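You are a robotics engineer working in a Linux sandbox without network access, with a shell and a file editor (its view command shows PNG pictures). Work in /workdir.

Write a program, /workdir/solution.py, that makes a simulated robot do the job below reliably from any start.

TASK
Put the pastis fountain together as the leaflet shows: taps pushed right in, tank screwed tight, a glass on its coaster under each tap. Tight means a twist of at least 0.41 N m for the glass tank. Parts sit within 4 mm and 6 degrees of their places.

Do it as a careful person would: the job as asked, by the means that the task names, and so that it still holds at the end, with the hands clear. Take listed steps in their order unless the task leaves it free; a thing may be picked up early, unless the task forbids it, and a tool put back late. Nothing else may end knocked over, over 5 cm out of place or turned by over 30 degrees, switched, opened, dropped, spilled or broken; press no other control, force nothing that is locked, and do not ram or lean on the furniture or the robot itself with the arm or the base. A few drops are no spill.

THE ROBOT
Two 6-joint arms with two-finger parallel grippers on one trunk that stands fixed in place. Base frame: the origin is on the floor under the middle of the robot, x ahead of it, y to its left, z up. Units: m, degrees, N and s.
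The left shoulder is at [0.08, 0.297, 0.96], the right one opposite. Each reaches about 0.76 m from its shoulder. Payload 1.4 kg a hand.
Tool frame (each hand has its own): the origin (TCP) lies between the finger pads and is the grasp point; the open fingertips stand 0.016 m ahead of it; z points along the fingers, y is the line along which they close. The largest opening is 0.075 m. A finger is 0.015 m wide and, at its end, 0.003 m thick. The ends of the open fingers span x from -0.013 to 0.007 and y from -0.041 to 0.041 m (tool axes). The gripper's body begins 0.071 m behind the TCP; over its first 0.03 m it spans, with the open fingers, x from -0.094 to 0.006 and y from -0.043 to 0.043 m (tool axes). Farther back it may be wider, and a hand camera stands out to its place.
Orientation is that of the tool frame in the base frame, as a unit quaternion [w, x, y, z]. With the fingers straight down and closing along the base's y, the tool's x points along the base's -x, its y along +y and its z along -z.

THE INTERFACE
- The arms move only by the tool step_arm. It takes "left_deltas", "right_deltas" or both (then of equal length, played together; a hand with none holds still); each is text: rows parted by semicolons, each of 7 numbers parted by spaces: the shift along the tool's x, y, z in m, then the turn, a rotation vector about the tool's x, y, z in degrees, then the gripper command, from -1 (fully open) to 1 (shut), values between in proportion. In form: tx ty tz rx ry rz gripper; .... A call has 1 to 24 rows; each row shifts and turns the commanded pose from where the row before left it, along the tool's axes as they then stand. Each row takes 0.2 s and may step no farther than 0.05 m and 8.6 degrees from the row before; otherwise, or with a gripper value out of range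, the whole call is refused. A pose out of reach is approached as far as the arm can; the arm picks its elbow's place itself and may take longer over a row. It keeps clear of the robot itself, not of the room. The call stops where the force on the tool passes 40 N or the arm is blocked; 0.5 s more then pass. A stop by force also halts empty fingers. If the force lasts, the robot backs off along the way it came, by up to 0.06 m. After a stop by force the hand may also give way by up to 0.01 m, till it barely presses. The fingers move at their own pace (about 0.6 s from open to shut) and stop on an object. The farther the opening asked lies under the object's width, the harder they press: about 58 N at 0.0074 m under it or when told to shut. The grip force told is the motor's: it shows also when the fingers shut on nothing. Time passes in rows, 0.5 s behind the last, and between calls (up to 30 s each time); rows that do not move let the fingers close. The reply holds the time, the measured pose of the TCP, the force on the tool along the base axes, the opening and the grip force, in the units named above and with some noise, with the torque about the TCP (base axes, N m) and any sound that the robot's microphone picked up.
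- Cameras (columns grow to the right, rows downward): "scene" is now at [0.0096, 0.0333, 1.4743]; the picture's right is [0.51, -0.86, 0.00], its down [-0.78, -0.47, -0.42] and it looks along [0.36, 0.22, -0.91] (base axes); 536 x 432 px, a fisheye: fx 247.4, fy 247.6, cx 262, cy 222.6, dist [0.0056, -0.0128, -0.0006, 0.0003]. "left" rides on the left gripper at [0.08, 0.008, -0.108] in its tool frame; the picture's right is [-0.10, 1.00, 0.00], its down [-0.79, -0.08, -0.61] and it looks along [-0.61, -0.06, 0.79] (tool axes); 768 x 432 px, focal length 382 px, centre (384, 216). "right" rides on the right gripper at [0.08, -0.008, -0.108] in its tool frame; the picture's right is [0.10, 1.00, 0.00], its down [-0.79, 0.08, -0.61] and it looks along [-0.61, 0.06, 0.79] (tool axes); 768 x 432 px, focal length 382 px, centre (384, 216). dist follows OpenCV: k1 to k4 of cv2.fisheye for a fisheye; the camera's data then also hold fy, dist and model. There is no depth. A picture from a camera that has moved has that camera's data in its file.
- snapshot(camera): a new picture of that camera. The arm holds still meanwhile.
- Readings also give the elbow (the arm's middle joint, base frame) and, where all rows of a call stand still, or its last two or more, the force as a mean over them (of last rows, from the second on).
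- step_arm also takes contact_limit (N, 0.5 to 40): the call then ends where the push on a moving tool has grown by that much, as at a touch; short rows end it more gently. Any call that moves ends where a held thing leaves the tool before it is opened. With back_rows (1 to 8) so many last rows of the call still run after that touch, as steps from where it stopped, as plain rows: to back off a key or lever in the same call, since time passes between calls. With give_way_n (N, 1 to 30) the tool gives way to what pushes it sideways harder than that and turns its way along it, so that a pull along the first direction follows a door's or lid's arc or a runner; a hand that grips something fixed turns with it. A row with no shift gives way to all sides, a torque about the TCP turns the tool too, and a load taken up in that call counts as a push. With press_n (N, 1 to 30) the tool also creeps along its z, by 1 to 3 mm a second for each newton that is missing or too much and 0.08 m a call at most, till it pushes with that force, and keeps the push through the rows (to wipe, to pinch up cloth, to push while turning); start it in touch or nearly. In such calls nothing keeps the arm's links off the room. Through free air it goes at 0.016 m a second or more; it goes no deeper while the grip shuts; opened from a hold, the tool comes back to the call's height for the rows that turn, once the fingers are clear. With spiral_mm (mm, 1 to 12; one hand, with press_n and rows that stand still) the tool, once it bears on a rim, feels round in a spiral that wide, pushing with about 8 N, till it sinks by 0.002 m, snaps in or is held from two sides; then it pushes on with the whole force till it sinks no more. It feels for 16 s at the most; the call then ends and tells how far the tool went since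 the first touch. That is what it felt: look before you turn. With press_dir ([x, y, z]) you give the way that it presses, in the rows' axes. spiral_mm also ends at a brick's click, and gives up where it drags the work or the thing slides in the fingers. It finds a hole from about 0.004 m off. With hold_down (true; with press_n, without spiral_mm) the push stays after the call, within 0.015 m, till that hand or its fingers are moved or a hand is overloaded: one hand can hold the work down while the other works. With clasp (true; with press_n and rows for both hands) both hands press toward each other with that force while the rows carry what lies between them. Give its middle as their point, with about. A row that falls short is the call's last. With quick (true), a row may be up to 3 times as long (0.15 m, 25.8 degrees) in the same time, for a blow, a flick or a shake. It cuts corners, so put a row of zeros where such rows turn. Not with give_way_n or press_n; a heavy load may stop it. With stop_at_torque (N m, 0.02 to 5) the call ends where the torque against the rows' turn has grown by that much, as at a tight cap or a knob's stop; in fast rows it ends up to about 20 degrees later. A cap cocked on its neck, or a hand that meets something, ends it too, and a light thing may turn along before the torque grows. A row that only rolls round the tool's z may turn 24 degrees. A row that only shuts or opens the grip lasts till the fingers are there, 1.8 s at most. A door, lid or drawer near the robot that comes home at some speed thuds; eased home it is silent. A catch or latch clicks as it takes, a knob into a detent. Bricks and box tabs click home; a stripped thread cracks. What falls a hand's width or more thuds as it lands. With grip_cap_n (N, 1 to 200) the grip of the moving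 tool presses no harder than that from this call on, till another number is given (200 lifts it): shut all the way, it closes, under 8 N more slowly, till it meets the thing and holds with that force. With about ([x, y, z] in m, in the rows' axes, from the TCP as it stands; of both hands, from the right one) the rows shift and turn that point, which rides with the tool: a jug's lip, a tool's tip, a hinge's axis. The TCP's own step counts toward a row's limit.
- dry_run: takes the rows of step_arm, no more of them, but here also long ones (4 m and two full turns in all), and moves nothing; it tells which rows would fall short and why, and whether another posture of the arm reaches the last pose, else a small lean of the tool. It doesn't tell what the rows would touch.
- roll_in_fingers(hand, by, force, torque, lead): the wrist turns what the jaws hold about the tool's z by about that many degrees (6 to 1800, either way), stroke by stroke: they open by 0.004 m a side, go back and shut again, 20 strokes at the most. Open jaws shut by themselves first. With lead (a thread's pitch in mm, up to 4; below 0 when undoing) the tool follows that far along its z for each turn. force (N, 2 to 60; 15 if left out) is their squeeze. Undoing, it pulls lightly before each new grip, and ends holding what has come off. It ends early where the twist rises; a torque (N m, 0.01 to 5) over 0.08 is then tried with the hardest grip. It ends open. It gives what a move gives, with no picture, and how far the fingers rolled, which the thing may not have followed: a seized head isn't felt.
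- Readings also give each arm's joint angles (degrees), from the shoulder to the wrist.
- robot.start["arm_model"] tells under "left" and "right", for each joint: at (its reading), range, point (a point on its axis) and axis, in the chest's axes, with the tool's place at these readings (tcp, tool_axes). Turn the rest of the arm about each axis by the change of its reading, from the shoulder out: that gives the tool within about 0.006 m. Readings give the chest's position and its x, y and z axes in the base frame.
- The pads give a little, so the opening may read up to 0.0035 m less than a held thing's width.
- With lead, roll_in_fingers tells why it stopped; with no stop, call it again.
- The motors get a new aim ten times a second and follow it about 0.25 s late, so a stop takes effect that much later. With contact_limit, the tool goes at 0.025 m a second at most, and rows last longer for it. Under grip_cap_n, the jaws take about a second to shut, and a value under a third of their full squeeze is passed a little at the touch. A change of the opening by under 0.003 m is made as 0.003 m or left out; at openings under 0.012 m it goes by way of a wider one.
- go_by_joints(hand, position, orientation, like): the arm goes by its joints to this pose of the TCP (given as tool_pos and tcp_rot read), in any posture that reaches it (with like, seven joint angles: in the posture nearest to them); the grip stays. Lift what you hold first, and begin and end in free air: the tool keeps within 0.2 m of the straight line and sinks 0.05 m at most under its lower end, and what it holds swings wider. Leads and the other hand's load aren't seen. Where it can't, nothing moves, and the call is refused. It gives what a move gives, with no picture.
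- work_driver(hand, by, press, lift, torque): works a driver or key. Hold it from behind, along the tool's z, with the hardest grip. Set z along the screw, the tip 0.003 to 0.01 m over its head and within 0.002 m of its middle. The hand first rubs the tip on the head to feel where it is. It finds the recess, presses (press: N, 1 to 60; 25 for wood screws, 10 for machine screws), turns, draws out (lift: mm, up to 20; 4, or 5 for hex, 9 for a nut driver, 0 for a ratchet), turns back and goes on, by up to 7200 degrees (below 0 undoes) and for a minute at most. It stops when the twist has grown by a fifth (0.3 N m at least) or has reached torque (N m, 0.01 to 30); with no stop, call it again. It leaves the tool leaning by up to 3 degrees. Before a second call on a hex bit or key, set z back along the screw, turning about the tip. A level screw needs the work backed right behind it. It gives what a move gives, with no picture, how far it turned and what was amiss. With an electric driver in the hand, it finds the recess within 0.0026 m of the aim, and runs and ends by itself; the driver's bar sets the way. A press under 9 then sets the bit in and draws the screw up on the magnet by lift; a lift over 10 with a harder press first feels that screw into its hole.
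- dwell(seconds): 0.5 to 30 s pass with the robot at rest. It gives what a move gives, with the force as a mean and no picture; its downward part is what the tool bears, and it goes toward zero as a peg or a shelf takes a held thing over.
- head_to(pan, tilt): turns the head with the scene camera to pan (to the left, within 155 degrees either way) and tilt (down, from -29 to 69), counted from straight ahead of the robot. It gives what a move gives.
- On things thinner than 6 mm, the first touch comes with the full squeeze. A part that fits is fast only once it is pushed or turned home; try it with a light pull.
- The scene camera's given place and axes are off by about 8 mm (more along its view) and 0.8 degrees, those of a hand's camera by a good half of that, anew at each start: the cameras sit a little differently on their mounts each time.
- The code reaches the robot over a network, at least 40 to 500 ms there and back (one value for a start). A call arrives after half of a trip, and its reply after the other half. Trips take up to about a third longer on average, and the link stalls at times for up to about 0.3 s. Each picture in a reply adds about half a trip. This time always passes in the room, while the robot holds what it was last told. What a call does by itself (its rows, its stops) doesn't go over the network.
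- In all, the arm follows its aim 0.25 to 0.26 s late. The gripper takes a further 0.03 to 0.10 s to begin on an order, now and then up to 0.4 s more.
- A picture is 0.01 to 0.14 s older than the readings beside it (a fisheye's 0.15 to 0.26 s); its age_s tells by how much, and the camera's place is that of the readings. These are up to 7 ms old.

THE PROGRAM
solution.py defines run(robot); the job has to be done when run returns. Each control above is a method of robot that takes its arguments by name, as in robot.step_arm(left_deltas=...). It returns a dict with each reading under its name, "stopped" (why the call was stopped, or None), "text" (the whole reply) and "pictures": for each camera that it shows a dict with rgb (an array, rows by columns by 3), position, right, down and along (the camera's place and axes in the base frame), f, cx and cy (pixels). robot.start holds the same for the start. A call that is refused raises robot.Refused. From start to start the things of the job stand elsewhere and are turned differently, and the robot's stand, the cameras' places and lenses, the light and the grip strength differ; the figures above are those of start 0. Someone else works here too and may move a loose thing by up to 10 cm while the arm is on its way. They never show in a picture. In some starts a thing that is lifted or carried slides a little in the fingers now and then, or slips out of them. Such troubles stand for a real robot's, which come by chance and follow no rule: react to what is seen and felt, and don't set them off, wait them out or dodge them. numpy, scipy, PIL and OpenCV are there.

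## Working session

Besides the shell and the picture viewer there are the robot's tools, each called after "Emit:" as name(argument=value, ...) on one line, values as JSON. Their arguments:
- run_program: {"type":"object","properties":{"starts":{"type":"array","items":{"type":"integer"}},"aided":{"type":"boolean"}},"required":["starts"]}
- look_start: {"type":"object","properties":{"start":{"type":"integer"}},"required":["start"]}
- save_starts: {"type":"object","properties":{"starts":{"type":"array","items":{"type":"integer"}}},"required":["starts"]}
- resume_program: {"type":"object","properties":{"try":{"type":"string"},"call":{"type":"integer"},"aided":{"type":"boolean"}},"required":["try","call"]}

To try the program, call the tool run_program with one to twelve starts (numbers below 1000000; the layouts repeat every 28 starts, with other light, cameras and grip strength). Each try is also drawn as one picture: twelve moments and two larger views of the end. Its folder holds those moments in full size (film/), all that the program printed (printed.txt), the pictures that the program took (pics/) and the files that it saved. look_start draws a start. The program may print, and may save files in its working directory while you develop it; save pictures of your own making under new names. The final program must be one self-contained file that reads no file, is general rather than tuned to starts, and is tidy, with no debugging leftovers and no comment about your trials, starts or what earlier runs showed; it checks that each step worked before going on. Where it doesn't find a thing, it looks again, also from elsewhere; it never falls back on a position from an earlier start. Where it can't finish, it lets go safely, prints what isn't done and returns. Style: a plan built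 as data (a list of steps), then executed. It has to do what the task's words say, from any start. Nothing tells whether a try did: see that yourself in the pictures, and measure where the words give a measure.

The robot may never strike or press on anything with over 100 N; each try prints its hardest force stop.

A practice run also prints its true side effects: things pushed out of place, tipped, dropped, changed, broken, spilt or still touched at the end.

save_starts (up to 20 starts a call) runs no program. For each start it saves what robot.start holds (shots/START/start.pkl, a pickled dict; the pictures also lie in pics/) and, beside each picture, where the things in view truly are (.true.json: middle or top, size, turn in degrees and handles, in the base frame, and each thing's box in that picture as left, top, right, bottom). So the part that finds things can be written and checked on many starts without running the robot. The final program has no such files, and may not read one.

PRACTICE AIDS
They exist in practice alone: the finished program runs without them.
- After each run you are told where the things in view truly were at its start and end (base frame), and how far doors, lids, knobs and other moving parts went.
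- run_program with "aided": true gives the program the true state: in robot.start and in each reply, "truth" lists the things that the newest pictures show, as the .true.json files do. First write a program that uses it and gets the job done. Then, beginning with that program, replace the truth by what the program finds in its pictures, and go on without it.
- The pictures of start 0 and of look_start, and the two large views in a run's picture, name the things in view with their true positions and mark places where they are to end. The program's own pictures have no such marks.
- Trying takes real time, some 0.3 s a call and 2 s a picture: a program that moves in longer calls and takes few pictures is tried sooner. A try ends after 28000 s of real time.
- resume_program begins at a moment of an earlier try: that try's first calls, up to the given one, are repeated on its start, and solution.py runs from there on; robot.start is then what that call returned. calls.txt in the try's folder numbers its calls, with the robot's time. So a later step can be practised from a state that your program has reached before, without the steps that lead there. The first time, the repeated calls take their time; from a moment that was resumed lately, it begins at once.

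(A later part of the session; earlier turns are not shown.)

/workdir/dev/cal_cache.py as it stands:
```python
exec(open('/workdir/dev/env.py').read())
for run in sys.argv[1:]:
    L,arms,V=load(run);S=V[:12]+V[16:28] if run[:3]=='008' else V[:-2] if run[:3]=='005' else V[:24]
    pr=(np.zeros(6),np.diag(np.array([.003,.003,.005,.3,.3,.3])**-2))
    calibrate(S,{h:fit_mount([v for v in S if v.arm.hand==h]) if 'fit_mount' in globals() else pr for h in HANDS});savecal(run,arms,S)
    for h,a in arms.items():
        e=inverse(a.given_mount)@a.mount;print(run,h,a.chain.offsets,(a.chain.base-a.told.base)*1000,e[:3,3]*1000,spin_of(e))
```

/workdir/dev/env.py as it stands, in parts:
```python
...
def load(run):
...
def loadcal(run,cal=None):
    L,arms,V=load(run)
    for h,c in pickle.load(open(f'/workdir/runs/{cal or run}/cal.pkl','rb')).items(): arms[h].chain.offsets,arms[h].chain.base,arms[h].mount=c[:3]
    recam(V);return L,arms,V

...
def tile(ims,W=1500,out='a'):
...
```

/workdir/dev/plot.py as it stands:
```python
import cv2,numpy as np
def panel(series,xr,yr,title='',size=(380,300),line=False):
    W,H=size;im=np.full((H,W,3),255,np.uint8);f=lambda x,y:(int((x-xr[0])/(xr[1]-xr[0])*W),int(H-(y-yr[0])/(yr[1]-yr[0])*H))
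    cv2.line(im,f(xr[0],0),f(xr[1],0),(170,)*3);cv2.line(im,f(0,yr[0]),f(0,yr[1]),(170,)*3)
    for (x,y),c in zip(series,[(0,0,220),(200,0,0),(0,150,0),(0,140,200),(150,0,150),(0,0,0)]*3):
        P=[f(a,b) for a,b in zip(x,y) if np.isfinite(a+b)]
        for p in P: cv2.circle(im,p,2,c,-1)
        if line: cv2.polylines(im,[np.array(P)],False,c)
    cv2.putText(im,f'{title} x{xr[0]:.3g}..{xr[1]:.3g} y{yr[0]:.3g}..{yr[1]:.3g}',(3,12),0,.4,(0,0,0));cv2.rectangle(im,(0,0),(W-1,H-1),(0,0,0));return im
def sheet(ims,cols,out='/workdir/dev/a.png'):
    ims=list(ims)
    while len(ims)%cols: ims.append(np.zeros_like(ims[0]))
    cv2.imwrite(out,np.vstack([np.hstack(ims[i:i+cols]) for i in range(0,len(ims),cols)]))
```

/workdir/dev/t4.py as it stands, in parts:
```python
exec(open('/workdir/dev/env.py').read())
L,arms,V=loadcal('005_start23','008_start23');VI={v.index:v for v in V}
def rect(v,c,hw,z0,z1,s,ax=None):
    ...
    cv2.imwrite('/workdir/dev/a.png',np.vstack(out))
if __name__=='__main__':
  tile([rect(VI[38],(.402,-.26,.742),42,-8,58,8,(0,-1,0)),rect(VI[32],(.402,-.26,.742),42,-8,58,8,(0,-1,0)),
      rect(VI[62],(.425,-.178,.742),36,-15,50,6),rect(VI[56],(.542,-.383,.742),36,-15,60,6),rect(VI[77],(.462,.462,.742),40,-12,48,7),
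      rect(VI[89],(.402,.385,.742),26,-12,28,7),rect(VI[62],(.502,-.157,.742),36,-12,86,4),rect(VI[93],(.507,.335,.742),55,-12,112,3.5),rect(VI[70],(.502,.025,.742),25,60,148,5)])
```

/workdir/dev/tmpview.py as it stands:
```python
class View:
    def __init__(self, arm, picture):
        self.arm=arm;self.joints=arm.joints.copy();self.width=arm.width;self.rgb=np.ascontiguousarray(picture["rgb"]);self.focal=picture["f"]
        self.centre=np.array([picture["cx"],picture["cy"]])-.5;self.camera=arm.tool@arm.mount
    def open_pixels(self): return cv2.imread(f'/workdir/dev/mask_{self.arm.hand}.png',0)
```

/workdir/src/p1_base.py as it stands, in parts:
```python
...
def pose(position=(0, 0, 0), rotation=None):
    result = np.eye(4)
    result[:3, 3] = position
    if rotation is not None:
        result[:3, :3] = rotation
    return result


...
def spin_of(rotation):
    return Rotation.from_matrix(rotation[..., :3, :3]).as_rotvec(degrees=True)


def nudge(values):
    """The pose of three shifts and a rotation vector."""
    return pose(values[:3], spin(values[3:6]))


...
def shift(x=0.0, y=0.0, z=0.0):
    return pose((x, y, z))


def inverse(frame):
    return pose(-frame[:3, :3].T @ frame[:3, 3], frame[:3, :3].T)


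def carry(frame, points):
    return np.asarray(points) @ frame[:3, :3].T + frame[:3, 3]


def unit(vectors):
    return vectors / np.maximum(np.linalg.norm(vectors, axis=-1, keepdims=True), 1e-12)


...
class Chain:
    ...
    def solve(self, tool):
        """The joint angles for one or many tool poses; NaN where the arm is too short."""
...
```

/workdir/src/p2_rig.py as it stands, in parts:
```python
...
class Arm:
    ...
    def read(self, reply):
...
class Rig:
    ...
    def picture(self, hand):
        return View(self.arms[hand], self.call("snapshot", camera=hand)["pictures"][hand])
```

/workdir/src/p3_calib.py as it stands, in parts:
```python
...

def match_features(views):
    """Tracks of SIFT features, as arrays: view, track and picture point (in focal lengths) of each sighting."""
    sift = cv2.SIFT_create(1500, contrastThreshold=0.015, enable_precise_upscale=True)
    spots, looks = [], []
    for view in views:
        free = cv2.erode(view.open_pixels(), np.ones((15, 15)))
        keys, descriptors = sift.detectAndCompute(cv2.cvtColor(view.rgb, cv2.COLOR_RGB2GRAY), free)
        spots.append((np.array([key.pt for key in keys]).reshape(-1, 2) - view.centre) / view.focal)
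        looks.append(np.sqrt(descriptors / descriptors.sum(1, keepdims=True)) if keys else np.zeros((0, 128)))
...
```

```bash
cd /workdir && git mv -k src/p3_calib.py src/p6_calib.py 2>/dev/null; [ -f src/p3_calib.py ] && mv src/p3_calib.py src/p6_calib.py; cat > src/p3_shapes.py <<'E'


# ---------------------------------------------------------------- solids, given in millimetres

SPACING = 0.0016  # between the points of an outline
CREASE = np.cos(np.radians(33))


def along_lines(starts, ends):
    """Evenly spaced points on straight lines, with their directions and the line that each lies on."""
    counts = np.maximum(np.round(np.linalg.norm(ends - starts, axis=1) / SPACING).astype(int), 1)
    line = np.repeat(np.arange(len(counts)), counts)
    share = (np.arange(len(line)) - (np.cumsum(counts) - counts)[line] + 0.5) / counts[line]
    return starts[line] + share[:, None] * (ends - starts)[line], unit(ends - starts)[line], line


class Lathe:
    """A solid of revolution. Its closed profile of (radius, height) corners runs outward first, then upward."""

    def __init__(self, profile, frame=np.eye(4), clear=False):
        self.frame, self.clear = frame, clear
        self.corners = np.array(profile, float) / 1000
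        self.sides = np.roll(self.corners, -1, 0) - self.corners
        self.normals = unit(self.sides[:, ::-1] * [1, -1])
        self.walls = ConvexHull(np.vstack([self.corners, self.corners * [-1, 1]])).equations
        counts = np.round(2 * np.pi * self.corners[:, 0] / SPACING).astype(int)
        self.ring = np.repeat(np.arange(len(counts)), counts)
        angles = np.concatenate([np.linspace(0, 2 * np.pi, count, endpoint=False) for count in counts])
        self.outward = np.c_[np.cos(angles), np.sin(angles), 0 * angles]

    @staticmethod
    def swept(flat, outward):
        return flat[:, :1] * outward + flat[:, 1:] * UP

    def outline(self, eye):
        """Points, directions and outward normals of the rims and silhouettes that face an eye."""
        points = self.swept(self.corners[self.ring], self.outward)
        before, after = (self.swept(self.normals[self.ring - back], self.outward) for back in (1, 0))
        facing = [((eye - points) * normal).sum(1) > 0 for normal in (before, after)]
        sharp = (before * after).sum(1) < CREASE
        shown = (facing[0] != facing[1]) | (sharp & (facing[0] | self.clear))
        found = [(points[shown], np.cross(UP, self.outward[shown]), unit(before + after)[shown])]
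        with np.errstate(divide="ignore", invalid="ignore"):
            cosine = (self.corners[:, 0] - self.normals[:, 1] / self.normals[:, 0] * (eye[2] - self.corners[:, 1]))
            cosine /= np.hypot(*eye[:2])
        for sign in (1, -1):
            own = np.flatnonzero((abs(cosine) < 1) & (self.corners[:, 0] + self.sides[:, 0] / 2 > 0))
            angles = np.arctan2(eye[1], eye[0]) + sign * np.arccos(cosine[own])
            outward = np.c_[np.cos(angles), np.sin(angles), 0 * angles]
            points, directions, line = along_lines(self.swept(self.corners[own], outward),
                                                   self.swept((self.corners + self.sides)[own], outward))
            found.append((points, directions, self.swept(self.normals[own], outward)[line]))
        return [np.vstack(column) for column in zip(*found)]

    def hides(self, points, eye):
        """Whether the solid lies between each point and the eye."""
        ray = eye - points
        (radius, height), (out, up) = self.corners.T[..., None], self.sides.T[..., None]
        up = np.where(abs(up) < 1e-6, 1e-6, up)
        start, growth = radius + out / up * (points[:, 2] - height), out / up * ray[:, 2]
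        a = (ray[:, :2] ** 2).sum(1) - growth ** 2
        b = (ray[:, :2] * points[:, :2]).sum(1) - start * growth
        square = b ** 2 - a * ((points[:, :2] ** 2).sum(1) - start ** 2)
        share = (-b + np.array([-1, 1])[:, None, None] * np.sqrt(np.maximum(square, 0))) / a
        level = (points[:, 2] + share * ray[:, 2] - height) / up
        return ((square > 0) & (share > 0) & (share < 1) & (level > 0) & (level < 1)).any((0, 1))

    def gap(self, points):
        """About how far points lie outside the solid, its hollows filled."""
        flat = np.stack([np.hypot(points[..., 0], points[..., 1]), points[..., 2]], -1)
        return (flat @ self.walls[:, :2].T + self.walls[:, 2]).max(-1)


class Hull:
    """A convex solid, from its corners."""

    def __init__(self, corners, frame=np.eye(4), clear=False):
        self.frame, self.clear = frame, clear
        self.corners = np.array(corners, float) / 1000
        hull = ConvexHull(self.corners)
        self.walls = np.unique(hull.equations.round(7), axis=0)
        face, corner = np.nonzero(hull.neighbors > np.arange(len(hull.simplices))[:, None])
        normals = np.stack([hull.equations[face, :3], hull.equations[hull.neighbors[face, corner], :3]], 1)
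        ends = np.stack([hull.simplices[face, corner - 1], hull.simplices[face, corner - 2]], 1)
        bent = normals.prod(1).sum(1) < 0.99999
        self.points, self.directions, line = along_lines(*self.corners[ends[bent].T])
        self.normals = normals[bent][line]

    def outline(self, eye):
        facing = ((eye - self.points)[:, None] * self.normals).sum(2) > 0
        shown = (facing[:, 0] != facing[:, 1]) | (facing[:, 0] & (self.normals.prod(1).sum(1) < CREASE))
        return self.points[shown], self.directions[shown], unit(self.normals[shown].sum(1))

    def hides(self, points, eye):
        near, far = (place @ self.walls[:, :3].T + self.walls[:, 3] for place in (points, eye))
        share = near / np.where(near == far, 1e-12, near - far)
        return np.where(near >= far, share, 0).max(1, initial=0) < np.where(near < far, share, 1).min(1, initial=1)

    def gap(self, points):
        return (points @ self.walls[:, :3].T + self.walls[:, 3]).max(-1)


def rod(radius, low, high, frame=np.eye(4)):
    return Lathe([(0, low), (radius, low), (radius, high), (0, high)], frame)


def box(xs, ys, zs, frame=np.eye(4)):
    return Hull(list(itertools.product(xs, ys, zs)), frame)


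def outline(solids, eye):
    """Points and directions of the edges of solids that an eye sees."""
    found = []
    for solid in solids:
        points, directions, normals = solid.outline(carry(inverse(solid.frame), eye))
        found.append((carry(solid.frame, points), directions @ solid.frame[:3, :3].T, normals @ solid.frame[:3, :3].T))
    points, directions, normals = (np.vstack(column) for column in zip(*found))
    shown = ~hidden(solids, points + 0.0003 * normals, eye)
    return points[shown], directions[shown]


def hidden(solids, points, eye):
    result = np.zeros(len(points), bool)
    for solid in solids:
        if not solid.clear:
            back = inverse(solid.frame)
            result |= solid.hides(carry(back, points), carry(back, eye))
    return result


def gap(solids, points):
    return np.min([solid.gap(carry(inverse(solid.frame), points)) for solid in solids], 0)


def moved(solids, frame):
    copies = [copy.copy(solid) for solid in solids]
    for solid in copies:
        solid.frame = frame @ solid.frame
    return copies
E
cat > src/p5_sight.py <<'E'


# ---------------------------------------------------------------- pictures, and fitting shapes to their edges

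COLOUR_MIX = np.array([[0.4, 0.4, 0.2], [0.8, 0, -0.8], [1.2, -1.2, 0]], np.float32)  # lightness and two hues


class View:
    """A picture of a hand camera, with the camera's true place."""

    def __init__(self, arm, picture):
        self.arm, self.joints, self.width = arm, arm.joints.copy(), arm.width
        self.rgb = np.ascontiguousarray(picture["rgb"])
        self.focal, self.centre = picture["f"], np.array([picture["cx"], picture["cy"]]) - 0.5
        self.camera = arm.tool @ arm.mount

    @property
    def eye(self):
        return self.camera[:3, 3]

    @property
    def tool(self):
        return self.camera @ inverse(self.arm.mount)

    def project(self, points):
        local = carry(inverse(self.camera), points)
        return local[..., :2] / np.maximum(local[..., 2:], 0.01) * self.focal + self.centre

    def frames(self, pixels, margin=4):
        return ((pixels > margin) & (pixels < np.array(self.rgb.shape[1::-1]) - 1 - margin)).all(-1)

    def sees(self, points, screens=()):
        """Whether points lie in the picture, hidden neither by the hand nor by other solids."""
        hand = moved(hand_solids(self.arm.hand, self.width, 0.8), self.tool)
        return self.frames(self.project(points)) & ~hidden(hand + list(screens), points, self.eye)

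    def open_pixels(self):
        """A mask of the pixels that the hand does not cover."""
        mask = np.full(self.rgb.shape[:2], 255, np.uint8)
        for solid in moved(hand_solids(self.arm.hand, self.width, 0.8), self.tool):
            corners = self.project(carry(solid.frame, solid.corners)).astype(np.int32)
            cv2.fillConvexPoly(mask, cv2.convexHull(corners), 0)
        return mask

    def colours(self, pixels):
        flat = pixels.reshape(-1, pixels.shape[-2], 2).astype(np.float32)
        values = cv2.remap(self.rgb.astype(np.float32), flat, None, cv2.INTER_LINEAR, borderMode=cv2.BORDER_REPLICATE)
        return values.reshape(pixels.shape[:-1] + (3,))

    def edges_across(self, pixels, normals, reach):
        """Offsets and strengths (0 to 1) of the best edges that cross each normal within reach."""
        offsets = np.arange(-reach - 3, reach + 3.1, 0.5)
        sideways = np.array([-1.5, 0, 1.5])[:, None, None] * (normals[:, ::-1] * [1, -1])
        strips = self.colours((pixels + sideways)[:, :, None] + offsets[:, None] * normals[:, None])
        level = ndimage.uniform_filter1d(strips.mean((0, 3)), 9, axis=1) + 25
        strips = strips @ COLOUR_MIX.T
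        across = np.linalg.norm(ndimage.gaussian_filter1d(strips.mean(0), 1.4, axis=1, order=1), axis=2) * 2
        along = np.linalg.norm(ndimage.gaussian_filter1d(strips[2] - strips[0], 1.4, axis=1), axis=2) / 3
        before, middle, after = across[:, 4:-6], across[:, 5:-5], across[:, 6:-4]
        contrast = (np.maximum(across - 1.5 * along - 1, 0) / level)[:, 5:-5]
        strength = contrast ** 2 / (contrast ** 2 + 0.045 ** 2) * ((middle > before) & (middle >= after))
        places = offsets[5:-5] + 0.25 * (after - before) / np.maximum(2 * middle - before - after, 1e-6)
        best = np.argsort(-strength, axis=1)[:, :2 + int(reach / 2)]
        return np.take_along_axis(places, best, 1).clip(-99, 99), np.take_along_axis(strength, best, 1)


class Fit:
    """Where a shape was found. support is the share of its outline that lies on edges in the pictures."""

    def __init__(self, place, support=0.0, points=0, doubt=np.full(6, np.inf)):
        self.place, self.support, self.points, self.doubt = place, support, points, doubt


def sample_edges(solids, place, pivot, view, reach, screens, bare):
    """For the outline that a view shows: its shift per unit nudge about the pivot, and the edges near it."""
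    points, directions = outline(solids, carry(inverse(place), view.eye))
    points, directions = carry(place, points), directions @ place[:3, :3].T
    pixels = view.project(points)
    tangents = view.project(points + SPACING * directions) - pixels
    lengths = np.linalg.norm(tangents, axis=1)
    kept = (view.frames(pixels) if bare else view.sees(points, screens)) & (lengths > 0.3)
    kept &= np.diff(np.floor(np.cumsum(np.minimum(lengths / 3, 1))), prepend=0) > 0
    if kept.sum() < 8:
        return None
    points, pixels, normals = points[kept], pixels[kept], unit(tangents[kept, ::-1] * [1, -1])
    depth = (points - view.eye) @ view.camera[:3, 2]
    slope = np.c_[normals * view.focal, -(normals * (pixels - view.centre)).sum(1)] / depth[:, None]
    slope = slope @ view.camera[:3, :3].T
    slope = np.c_[slope @ pivot[:3, :3], np.radians(np.cross(points - pivot[:3, 3], slope)) @ pivot[:3, :3]]
    return (slope, normals, *view.edges_across(pixels, normals, reach))


def refine(solids, guess, views, spread, reach=8, pivot=None, screens=(), wobble=1.0, bare=False):
    """Fits a shape to the edges of pictures.

    spread is the guess's doubt along and about the pivot's axes (m and degrees), reach the first search
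    distance in pixels and wobble the doubt of each camera's aim in pixels. screens may hide the shape.
    """
    pivot = guess if pivot is None else pivot
    random = np.random.default_rng(0)
    prior = np.r_[spread, np.full(2 * len(views), wobble if len(views) > 1 else 0.01)] ** -2.0
    values, place = np.zeros(len(prior)), guess
    for turn, reach in enumerate([reach, max(reach / 2, 3), 3]):
        blocks = []
        for index, view in enumerate(views):
            own = pose((pivot @ nudge(values))[:3, 3], pivot[:3, :3])
            sample = sample_edges(solids, place, own, view, reach + (len(views) > 1), screens, bare)
            if sample:
                slope = np.zeros((len(sample[0]), len(prior)))
                slope[:, :6], slope[:, 6 + 2 * index:8 + 2 * index] = sample[:2]
                blocks.append((slope, sample[2] + (sample[0] @ values[:6])[:, None], sample[3]))
        if not blocks:
            return Fit(guess)
        slope, offsets, strengths = (np.vstack(column) for column in zip(*blocks))
        starts = values[None]
        if turn == 0:
            scatter = np.linalg.inv(slope[:, :6].T @ slope[:, :6] / len(slope) / (reach / 4) ** 2 + np.diag(prior[:6]))
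            starts = np.zeros((int(1.5 * reach), len(prior)))
            starts[1:, :6] = random.normal(size=(len(starts) - 1, 6)) @ np.linalg.cholesky(scatter).T
        for width in np.geomspace(max(reach / 3.5, 1.3), 0.8, 9):
            misses = offsets - (starts @ slope.T)[..., None]
            pulls = strengths * np.exp(-0.5 * (misses / width) ** 2)
            total = pulls.sum(2)
            weights = total / (total + 0.25) / width ** 2 / 3
            normal = (slope.T * weights[:, None]) @ slope + np.diag(prior)
            pull = (weights * (pulls * misses).sum(2) / (total + 1e-9)) @ slope - prior * starts
            starts = starts + 1.3 * np.linalg.solve(normal, pull[..., None])[..., 0]
        best = np.argmax(np.log(total + 0.25).sum(1) / 3 - 0.5 * starts ** 2 @ prior)
        values = starts[best]
        place = pivot @ nudge(values) @ inverse(pivot) @ guess
    return Fit(place, pulls[best].max(1).mean(), len(slope), np.sqrt(np.diag(np.linalg.inv(normal[best])))[:6])
E
cat > src/p4_parts.py <<'E'


@functools.lru_cache(64)
def hand_solids(hand, width, margin=0.0):
    half=width*500
    tip=[(5.5,0,12.5),(6,2.4,12),(-7,0,14),(-7,2.4,14),(7,6,-15),(7,1,-15),(-33,0,-15),(-33,5,-15)]
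    main=[(7,6,-15),(7,1,-15),(-33,0,-15),(-33,5,-15),(7.5,21,-55),(7.6,2.5,-57.6),(-62,2,-55),(-62,12,-55)]
    base=[(7.5,21,-55),(7.6,2.5,-57.6),(-62,2,-55),(-62,12,-55),(6,23.5,-65),(7.7,3.3,-65),(-70,2,-65),(-70,14,-65)]
    return [Hull(np.array(c)*[1,s,1]+[0,s*half,0]) for c in (tip,main,base) for s in (1,-1)]+[box((-90,6),(-43,60),(-100,-67)) if hand=='left' else box((-90,6),(-60,43),(-100,-67))]
E
cat >> dev/env.py <<'E'
def draw(v,solids,place,s=4,pad=14,screens=(),bare=False,plain=False,size=None,col=(0,255,0),more=()):
    P,D=outline(solids,carry(inverse(place),v.eye));P=carry(place,P)
    P=P[v.frames(v.project(P)) if bare else v.sees(P,screens)]
    if len(P)<3: return np.zeros((20,20,3),np.uint8)
    p=v.project(P);lo=np.maximum(p.min(0)-pad,0).astype(int);hi=np.minimum(p.max(0)+pad,[768,432]).astype(int)
    if size: s=size/(hi-lo).max()
    im=cv2.resize(v.rgb[lo[1]:hi[1],lo[0]:hi[0],::-1],None,fx=s,fy=s,interpolation=cv2.INTER_CUBIC);im=(255*(im/255.)**.8).astype(np.uint8)
    if not plain:
        for q in (p-lo+.5)*s-.5: cv2.circle(im,tuple((q*16).astype(int).tolist()),16 if s>2.5 else 8,col,-1,cv2.LINE_AA,4)
        for so,pl in more:
            P=carry(pl,outline(so,carry(inverse(pl),v.eye))[0]);P=P[v.sees(P,moved(solids,place))]
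            for q in (v.project(P)-lo+.5)*s-.5: cv2.circle(im,tuple((q*16).astype(int).tolist()),8,(255,0,255),-1,cv2.LINE_AA,4)
    im=im[::-1,::-1].copy();cv2.putText(im,str(getattr(v,'index','')),(3,12),0,.4,(0,255,255));return im
E
cat > dev/t8.py <<'E'
exec(open('/workdir/dev/env.py').read())
L,arms,V=loadcal('008_start0')
ims=[]
for v in (V[12],V[14],V[15],V[28]):
    ims.append(draw(v,hand_solids(v.arm.hand,v.width),v.tool,size=740,bare=True))
tile(ims)
E
python dev/t8.py
```

```text
(no output)
```

View /workdir/dev/a.png

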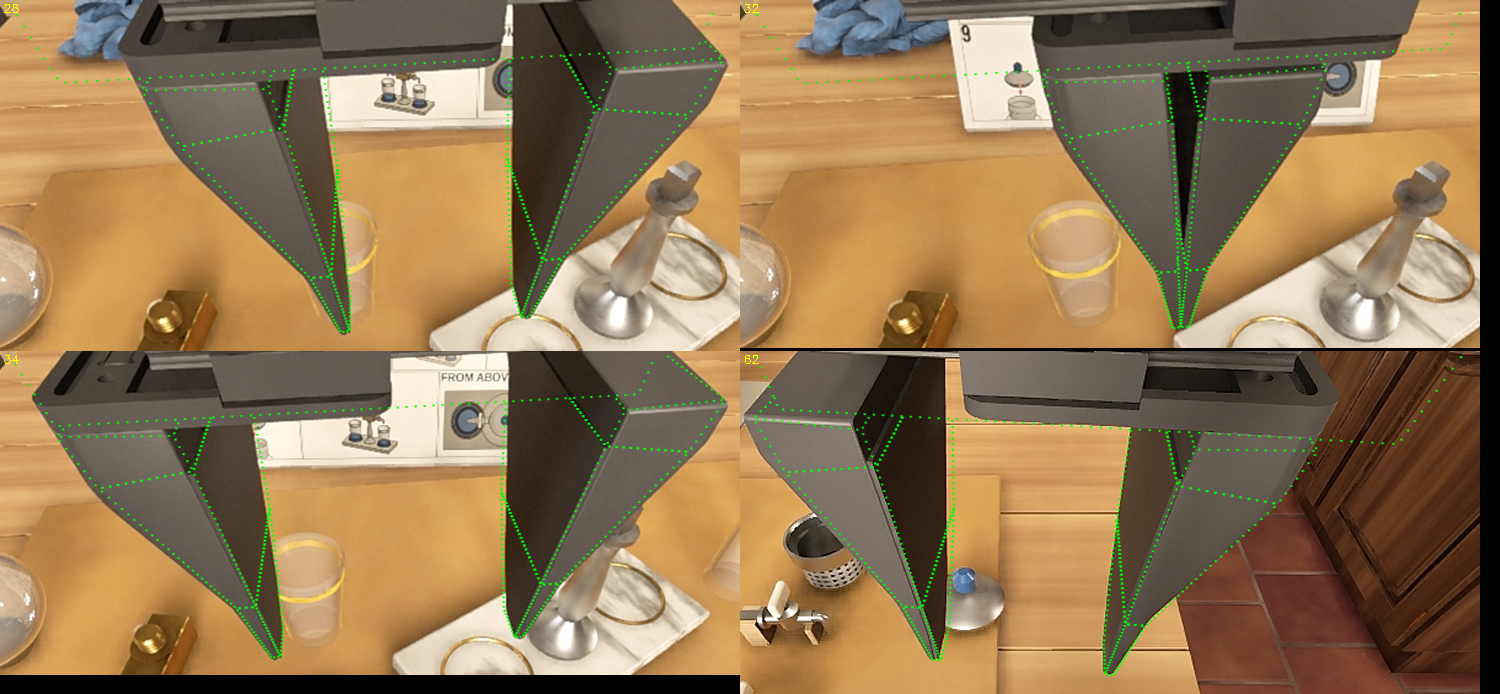

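```bash
cd /workdir && cat > dev/t8.py <<'E'
exec(open('/workdir/dev/env.py').read())
L,arms,V=loadcal('008_start0')
ims=[]
for v in V[32:36]:
    ims.append(draw(v,hand_solids('left',v.other[1]),arms['left'].chain.tool(v.other[0]),size=700,bare=True,pad=50))
tile(ims)
E
python dev/t8.py
```

```text
(no output)
```

View /workdir/dev/a.png

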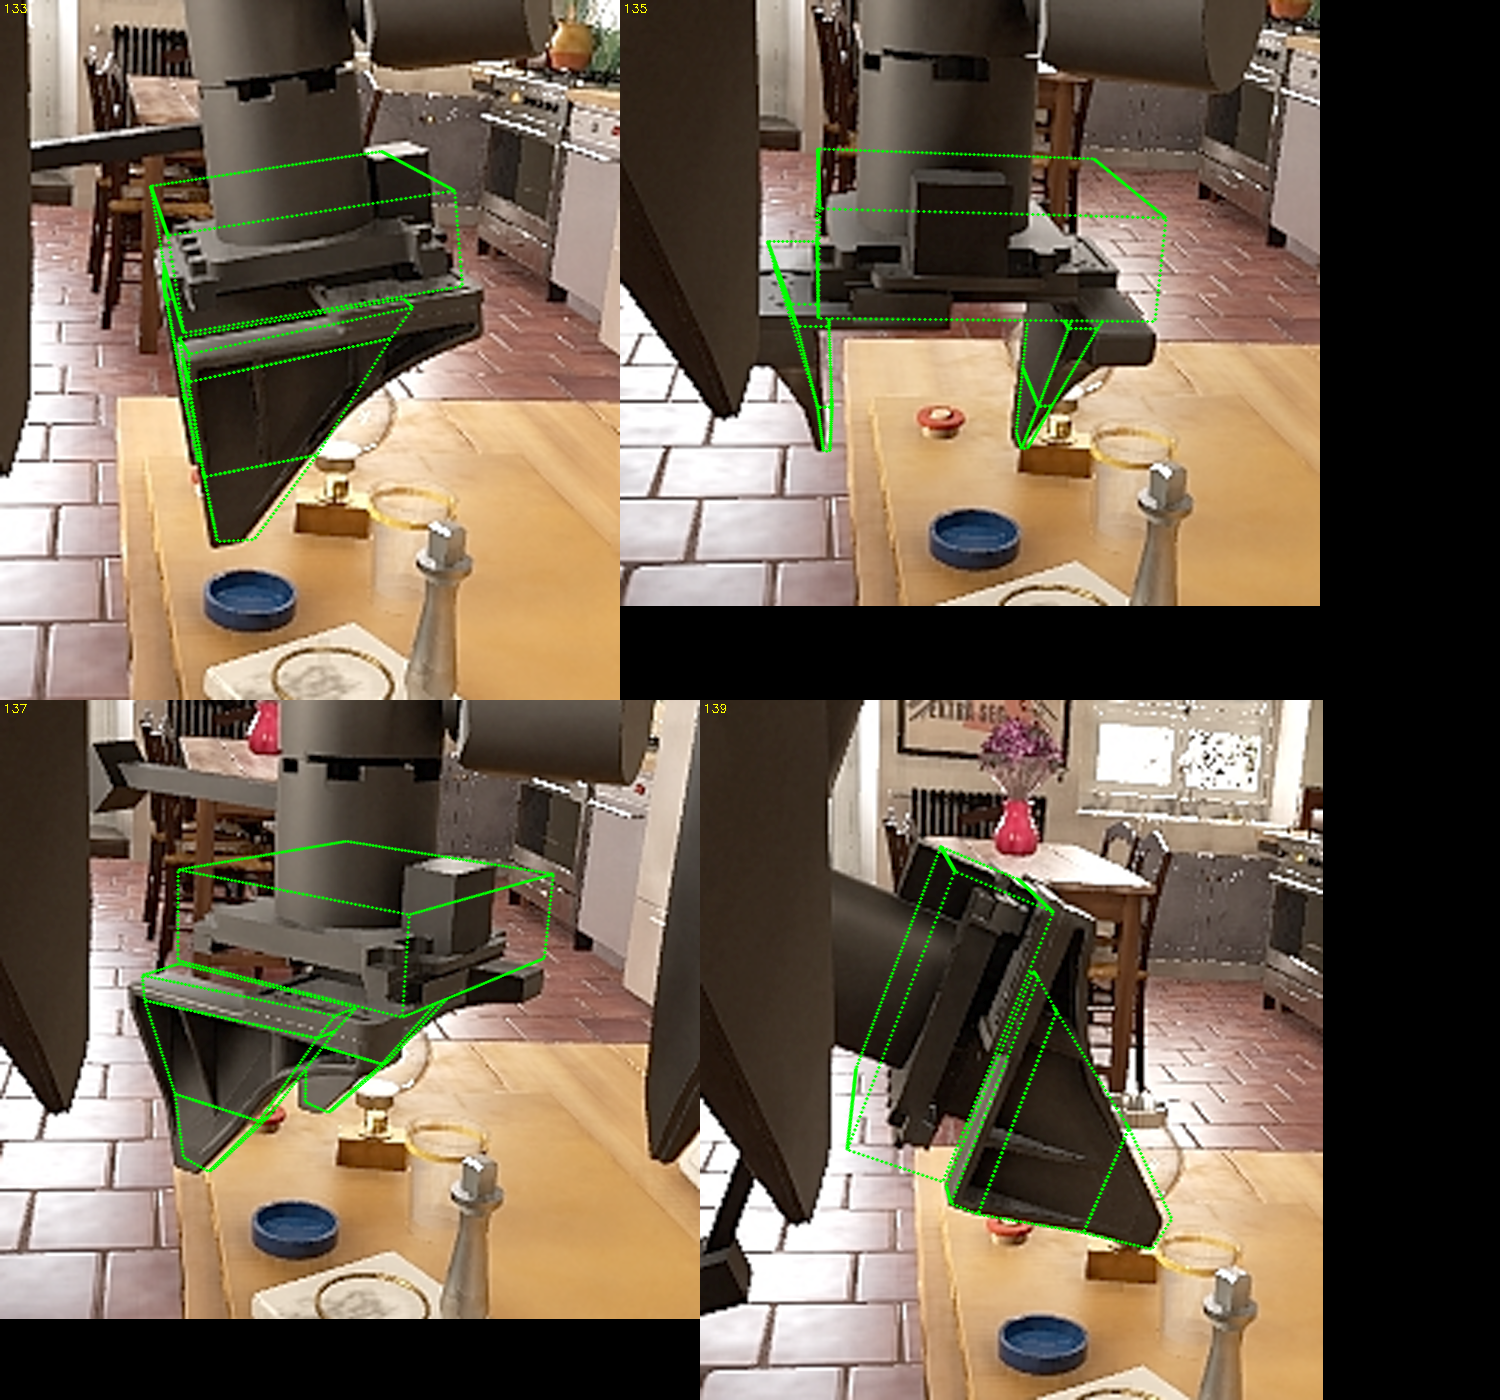

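```bash
cd /workdir && cat > dev/geo.py <<'E'
exec(open('/workdir/dev/env.py').read())
from scipy.spatial import cKDTree
def geofit(make,params,items,gprior,iters=6,reach=4,bare=False,sig=2.0,wob=(.0005,.1),fixed=()):
    """items: dict(view,group,place,arg). make(params,arg)->solids. Groups share a nudge about their place; each item has a small own nudge."""
    names=[n for n in params if n not in fixed];p0=np.array([params[n] for n in names],float);n=len(names)
    groups=sorted({i['group'] for i in items});N=n+6*len(groups)+6*len(items);x=np.zeros(N)
    pr=np.r_[np.full(n,sig),np.concatenate([gprior(g) if callable(gprior) else gprior for g in groups]),np.tile([wob[0]]*3+[wob[1]]*3,len(items))]**-2.
    P=lambda d:{**params,**dict(zip(names,p0+d))}
    for it in range(iters):
        H=np.diag(pr);g=-pr*x;cache={};res=[];w_=max(.7,reach/2*(1-it/(iters-1.5)))
        for k,I in enumerate(items):
            v=I['view'];a=I.get('arg');gi=n+6*groups.index(I['group']);ii=n+6*len(groups)+6*k
            if a not in cache: cache[a]=[make(P(x[:n]),a)]+[make(P(x[:n]+s*.15*e),a) for e in np.eye(n) for s in(1,-1)]
            S=cache[a];place=I['place']@nudge(x[gi:gi+6]+x[ii:ii+6]);I['fit']=place;I['solids']=S[0];eye=carry(inverse(place),v.eye)
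            pts,d=outline(S[0],eye);W=carry(place,pts);px=v.project(W);tg=v.project(W+SPACING*d@place[:3,:3].T)-px
            ok=(v.frames(px) if bare else v.sees(W,I.get('screens',())))&(np.linalg.norm(tg,axis=1)>.5)
            if 'keep' in I: ok&=I['keep'](pts)
            if ok.sum()<5: continue
            pts,d,W,px=pts[ok],d[ok],W[ok],px[ok];nr=unit(tg[ok,::-1]*[1,-1]);dep=(W-v.eye)@v.camera[:3,2]
            sl=np.c_[nr*v.focal,-(nr*(px-v.centre)).sum(1)]/dep[:,None]@v.camera[:3,:3].T@place[:3,:3]
            J=np.zeros((len(pts),N));J[:,gi:gi+6]=J[:,ii:ii+6]=np.c_[sl,np.radians(np.cross(pts,sl))]
            for j in range(n):
                dd=[]
                for T in S[1+2*j:3+2*j]:
                    ch=[s for s,s0 in zip(T,S[0]) if s.corners.shape!=s0.corners.shape or abs(s.corners-s0.corners).max()>1e-9 or abs(s.frame-s0.frame).max()>1e-9]
                    if not ch: dd.append(0);continue
                    o=[(s,s.outline(carry(inverse(s.frame),eye))) for s in T];Q=np.vstack([carry(s.frame,q[0]) for s,q in o]);E=np.vstack([q[1]@s.frame[:3,:3].T for s,q in o])
                    f=lambda P_,D_:np.c_[P_,.003*(D_[:,:,None]*D_[:,None]).reshape(-1,9)]
                    di,ix=cKDTree(f(Q,E)).query(f(pts,d));df=Q[ix]-pts;m=unit(E[ix]+d*np.sign((E[ix]*d).sum(1))[:,None]);df-=m*(df*m).sum(1)[:,None]
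                    dd.append(np.where(np.linalg.norm(df,axis=1)<.0004,(df*sl).sum(1),np.nan))
                J[:,j]=np.nan_to_num((dd[0]-dd[1])/.3)
            off,st=v.edges_across(px,nr,reach);pu=st*np.exp(-.5*(off/w_)**2);t=pu.sum(1);w=t/(t+.25)/w_**2/4;r=(pu*off).sum(1)/(t+1e-9)
            H+=(J.T*w)@J;g+=J.T@(w*r);res.append((w.sum(),(w*r*r).sum(),pu.max(1).sum(),len(r)))
        x+=1.2*np.linalg.solve(H,g);res=np.sum(res,0)
    sd=np.sqrt(np.diag(np.linalg.inv(H)))
    print('rms %.2f support %.2f'%(np.sqrt(res[1]/res[0]),res[2]/res[3]));print(', '.join(f'{k}={a:.1f}' for k,a in zip(names,p0+x[:n])));print('  unsure:',' '.join(f'{k}:{s:.1f}' for k,s in zip(names,sd) if s>.3))
    return P(x[:n]),{g:x[n+6*i:n+6*i+6]*[1e3,1e3,1e3,1,1,1] for i,g in enumerate(groups)}
E
cat > dev/g_hand.py <<'E'
exec(open('/workdir/dev/geo.py').read())
def make(p,w):
    globals().update(p);half=w*500
    blade=[(xf,yi,zf),(xf,yo,zf),(xr,yr,zr),(xr,yo,zr),(xb,yb,-57),(xb-.5,yb2,-57),(xr2,yr2,-57),(xr2,yr2+6,-57),(xr3,yr3,-5),(xr3,yr3+3,-5)]
    wedge=[(xw,yw,-12),(xw-1,yw-2.5,-12),(-26,yw-1,-12),(xw2,yw2,-57),(xw2-1,yb+2,-57),(-58,yw3,-57),(-58,6,-57)]
    return [Hull(np.array(c)*[1,s,1]+[0,s*half,0]) for c in (blade,wedge) for s in (1,-1)]
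p=dict(xf=5.5,yi=0,zf=13,yo=2.4,xr=-5,yr=0,zr=14,xb=7.6,yb=2.5,yb2=9,xr2=-64,yr2=2,xr3=-23,yr3=.5,xw=6.5,yw=4.7,xw2=7.3,yw2=22,yw3=16)
items=[]
for s in (0,14,23):
    L,arms,V=loadcal(f'008_start{s}')
    for v in V[12:16]+V[28:32]: items.append(dict(view=v,group=(s,v.arm.hand),place=v.tool,arg=round(max(v.width,0),4),keep=lambda P:P[:,2]>-.052))
    for v in V[32:36]:
        if s==0: items.append(dict(view=v,group=(s,'side%d'%v.index),place=arms['left'].chain.tool(v.other[0]),arg=round(v.other[1],4),keep=lambda P:P[:,2]>-.035))
p,g=geofit(make,p,items,lambda g:np.array([.001]*3+[.15]*3)*(3 if 'side' in g[1] else 1),iters=9,reach=7,bare=True,wob=(.00005,.02),sig=2.)
for k,v in g.items(): print(k,v)
tile([draw(I['view'],I['solids'],I['fit'],size=740 if i<3 else 370,bare=True) for i,I in enumerate([items[k] for k in (0,2,7,8,11)])])
E
python dev/g_hand.py
```

```text
rms 0.56 support 0.49
xf=6.5, yi=-0.8, zf=11.2, yo=2.0, xr=-5.9, yr=0.1, zr=12.7, xb=9.8, yb=2.0, yb2=14.4, xr2=-67.9, yr2=3.4, xr3=-21.6, yr3=0.3, xw=7.4, yw=4.9, xw2=7.7, yw2=23.2, yw3=14.5
  unsure: xf:0.3 zf:0.4 xr:0.5 zr:0.5 xb:0.3 xr2:0.6 xr3:0.4 xw:0.3 xw2:0.4 yw3:1.5
(0, 'left') [ 0.45  0.    0.21  0.21 -0.07  0.03]
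(0, 'right') [-0.2   0.69 -0.43  0.05  0.1  -0.31]
(0, 'side133') [ 1.69 -0.07  1.18  0.03  0.4  -0.13]
(0, 'side135') [ 4.52  0.67 -7.27  0.68  0.02 -0.61]
(0, 'side137') [ 1.   -3.72  2.23  0.1   0.22  0.45]
(0, 'side139') [ 0.13  0.74 -0.91  0.09  0.19 -0.03]
(14, 'left') [0.74 0.24 0.81 0.2  0.04 0.09]
(14, 'right') [-0.09  0.28 -0.75 -0.02 -0.12 -0.02]
(23, 'left') [-0.35 -0.16  1.24  0.12 -0.03  0.08]
(23, 'right') [ 0.42 -0.14  0.36 -0.23 -0.   -0.22]
```

View /workdir/dev/a.png

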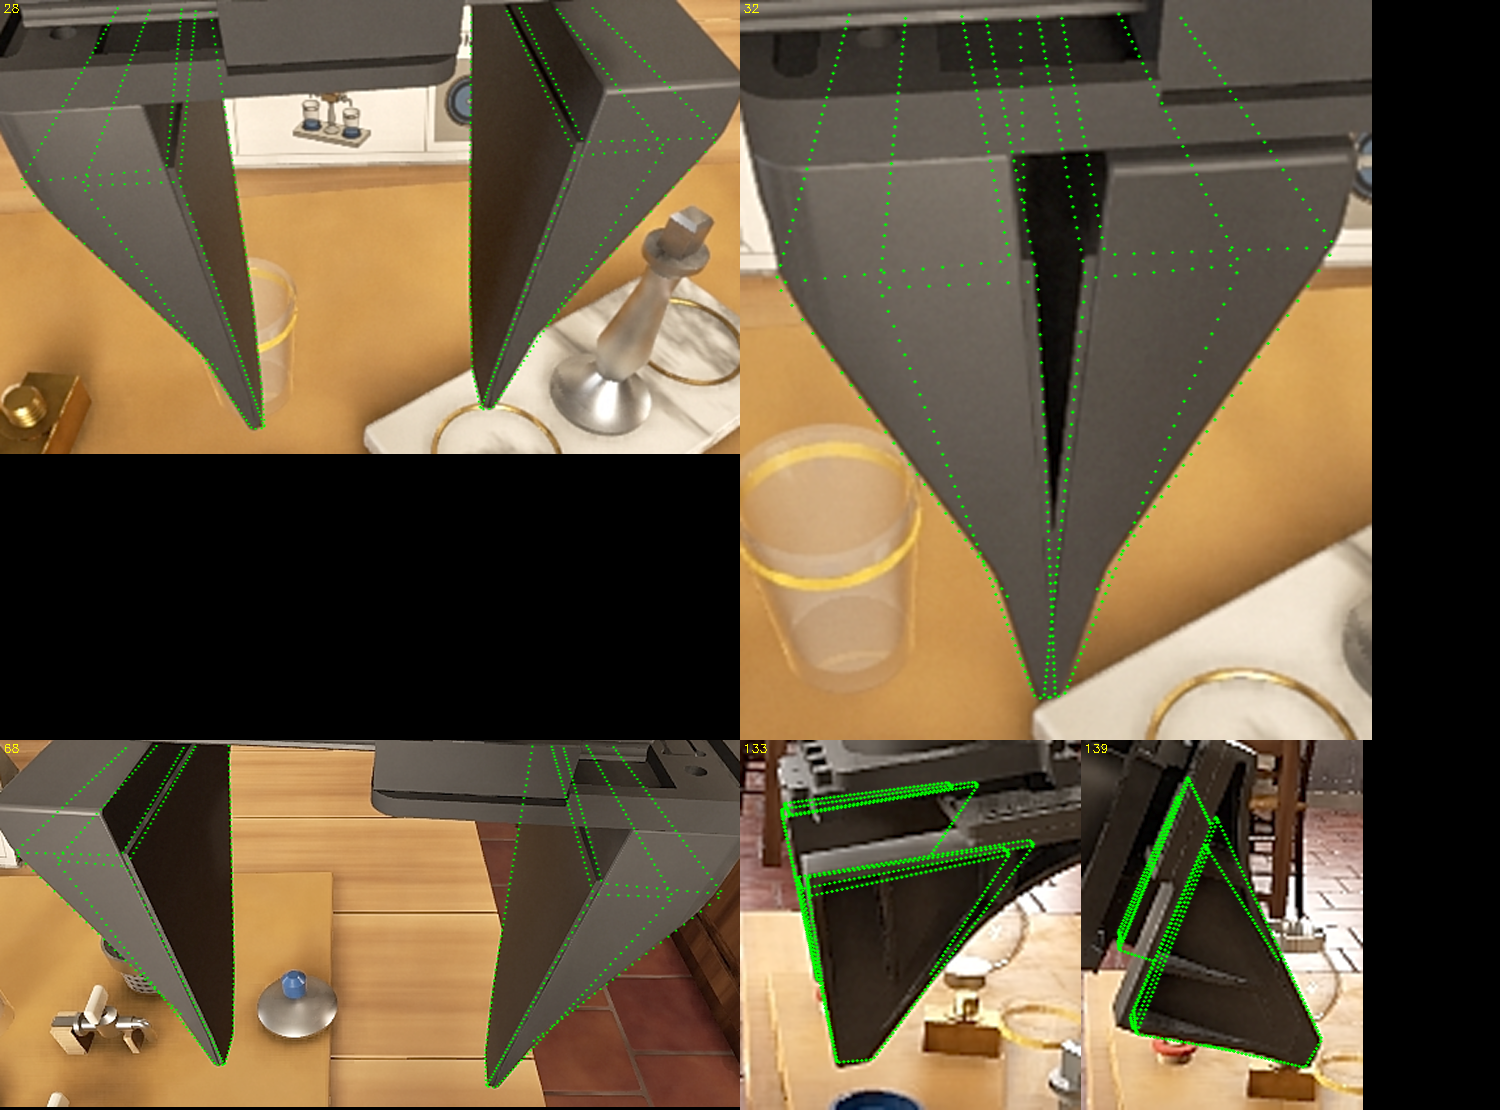

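```bash
cd /workdir && cat > src/p4_parts.py <<'E'


# ---------------------------------------------------------------- the shapes of the hand and the parts

# a finger's corners in the tool frame; y counts outward from half the opening
BLADE = [(6.5, -0.8, 11.2), (6.5, 2, 11.2), (-5.9, 0.1, 12.7), (-5.9, 2, 12.7), (8.6, 2.2, -57), (6, 14, -57),
         (-67.9, 3.4, -57), (-67.9, 9.4, -57), (-21.6, 0.3, -5), (-21.6, 3.3, -5)]
WEDGE = [(7.4, 4.9, -12), (6.4, 2.4, -12), (-26, 3.9, -12), (7.7, 23.2, -57), (7.7, 4, -57), (-58, 14.5, -57),
         (-58, 6, -57)]


@functools.lru_cache(64)
def finger_solids(width):
    return [Hull(np.array(corners) * [1, side, 1] + [0, side * width * 500, 0])
            for corners in (BLADE, WEDGE) for side in (1, -1)]


@functools.lru_cache(64)
def hand_screens(hand, width):
    """Solids a little larger than what the hand hides from its camera."""
    half = width * 500
    grown = [Hull([np.add(corner, step) * [1, side, 1] + [0, side * half, 0] for corner in corners
                   for step in ((0.7, 0.7, 0.7), (-0.7, -0.7, 0.7))]) for corners in (BLADE, WEDGE) for side in (1, -1)]
    roots = [box((-90, 9), (side * (half + 1), side * (half + 26)), (-75, -56)) for side in (1, -1)]
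    return grown + roots + [box((-90, 9), (SIDE[hand] * (half - 37), SIDE[hand] * (half + 26)), (-90, -63))]
E
python - <<'E'
s=open('/workdir/src/p5_sight.py').read()
s=s.replace("hand_solids(self.arm.hand, self.width, 0.8)","hand_screens(self.arm.hand, self.width)")
s=s.replace('''doubt=np.full(6, np.inf)):
        self.place, self.support, self.points, self.doubt = place, support, points, doubt''','''covariance=np.eye(6)):
        self.place, self.support, self.points, self.covariance = place, support, points, covariance''')
s=s.replace("np.sqrt(np.diag(np.linalg.inv(normal[best])))[:6])","np.linalg.inv(normal[best])[:6, :6])")
open('/workdir/src/p5_sight.py','w').write(s)
s=open('/workdir/src/p6_calib.py').read()
s=s.replace('''def match_features''','''def fit_mount(views):
    """The error of a camera's given mount, from the open fingers' outline, with its information matrix."""
    view = copy.copy(views[0])
    view.rgb, view.camera = np.mean([own.rgb for own in views], 0), view.arm.given_mount
    fingers, spread = finger_solids(view.width), [0.004, 0.004, 0.007, 0.45, 0.45, 0.45]
    fit = max((refine(fingers, view.camera @ shift(z=depth) @ inverse(view.camera), [view], spread, 24, view.camera, bare=True)
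               for depth in (-0.008, 0, 0.008)), key=lambda own: own.support)
    error = inverse(view.camera) @ inverse(fit.place) @ view.camera
    covariance = 4 * fit.covariance + np.diag([0.0003, 0.0003, 0.0004, 0.05, 0.05, 0.05]) ** 2
    if fit.support < 0.25:
        return np.zeros(6), np.diag(np.power(spread, -2.0))
    fit_mount.last=fit
    return np.r_[error[:3, 3], spin_of(error)], np.linalg.inv(covariance)


def match_features''',1)
open('/workdir/src/p6_calib.py','w').write(s)
E
cat > dev/t9.py <<'E'
exec(open('/workdir/dev/env.py').read())
E=[];t=time.time()
for s in range(28):
    d=pickle.load(open(f'/workdir/shots/{s}/start.pkl','rb'))
    for h in HANDS:
        a=Arm(h,d);v=View(a,d['pictures'][h]);fit_mount.last=Fit(np.eye(4));e,I=fit_mount([v]);f=fit_mount.last
        E.append(np.r_[e*[1e3,1e3,1e3,1,1,1],f.place[:3,3]*1000,f.support])
E=np.array(E);print(time.time()-t);print(E[:,-1]);E=E[E[:,-1]>0];print(E.mean(0),E.std(0),abs(E).max(0));print(np.sqrt(np.diag(np.linalg.inv(I)))*[1e3,1e3,1e3,1,1,1])
E
python dev/t9.py; python dev/cal_cache.py 008_start0 008_start14 008_start23 005_start23
```

```text
19.80754852294922
[0.4  0.43 0.37 0.42 0.37 0.38 0.4  0.4  0.36 0.41 0.38 0.36 0.37 0.31 0.35 0.44 0.46 0.37 0.36 0.37 0.39 0.43 0.39 0.41 0.39 0.42 0.45 0.47 0.4  0.39 0.41 0.32 0.36
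 0.4  0.41 0.42 0.34 0.4  0.4  0.35 0.42 0.39 0.38 0.34 0.32 0.43 0.32 0.47 0.38 0.42 0.37 0.4  0.37 0.42 0.4  0.43]
[ 0.31  0.92 -1.12 -0.27  0.06 -0.07  0.53 -0.47  1.83  0.39] [3.01 2.33 5.1  0.24 0.4  0.28 3.56 3.01 4.39 0.04] [ 8.    5.49 12.7   1.01  1.01  0.65  9.46  6.93 10.77  0.47]
[0.63 0.67 0.46 0.31 0.22 0.18]
008_start0 left [-0.47  0.74  0.15 -0.81 -1.7  -1.53] [-2.43  1.56  5.53] [ 3.11 -1.08 -3.04] [0.04 0.17 0.39]
008_start0 right [-0.22  0.38 -0.34  1.46 -0.78  5.1 ] [ 4.76 -4.03  0.98] [ 0.39  1.96 -2.21] [0.3  0.04 0.03]
008_start14 left [-0.45  0.69 -0.05  4.24 -1.43  0.21] [15.8   0.43  3.16] [-2.36  1.08 -4.2 ] [ 0.04 -0.52  0.35]
008_start14 right [-0.19  0.7   0.48 -0.49 -0.95 -1.34] [-0.17 -1.79  9.2 ] [ 4.7  -0.92 -3.8 ] [-0.08 -0.33  0.09]
008_start23 left [ 0.18  0.21 -0.3  -2.32 -0.07 -2.45] [-10.26   2.42   3.24] [ 0.27  4.55 -0.21] [ 0.46 -0.   -0.12]
008_start23 right [-1.26  0.13 -0.02  3.58 -2.51 -5.04] [12.94  4.55 -2.14] [-4.52  1.85 12.35] [ 0.35 -0.35 -0.35]
005_start23 left [ 0.33  0.42  0.27 -3.   -0.15 -2.88] [-9.46  2.88  6.84] [-0.65  4.56 -0.04] [ 0.44  0.31 -0.34]
005_start23 right [-0.46 -0.73  1.93  3.16 -1.78 -4.23] [22.11  2.3   0.31] [-4.57  0.52 12.68] [-0.34 -0.34 -0.31]
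```

```bash
cd /workdir && sed -i "s/loadcal('005_start23','008_start23');/loadcal('005_start23');usecams('005_start23',V);/; /^def tile/,/cv2.imwrite/d" dev/t4.py && python - <<'E'
s=open('/workdir/dev/t4.py').read()
s=s[:s.index("if __name__")]+'''if __name__=='__main__':
  tile([rect(VI[38],(.402,-.26,.742),42,-8,58,7,(0,-1,0)),rect(VI[44],(.402,-.26,.742),22,-8,58,7),
      rect(VI[62],(.425,-.178,.742),36,-15,50,7),rect(VI[56],(.542,-.383,.742),36,-15,60,6),rect(VI[77],(.462,.462,.742),40,-12,48,7),
      rect(VI[89],(.402,.385,.742),26,-12,28,7),rect(VI[62],(.502,-.157,.742),36,-12,86,4),rect(VI[89],(.507,.335,.742),55,-12,112,3.5),rect(VI[70],(.502,.025,.742),30,0,148,3),rect(VI[105],(.38,.102,.742),36,-25,40,5)])
'''
open('/workdir/dev/t4.py','w').write(s)
E
python dev/t4.py
```

```text
(no output)
```

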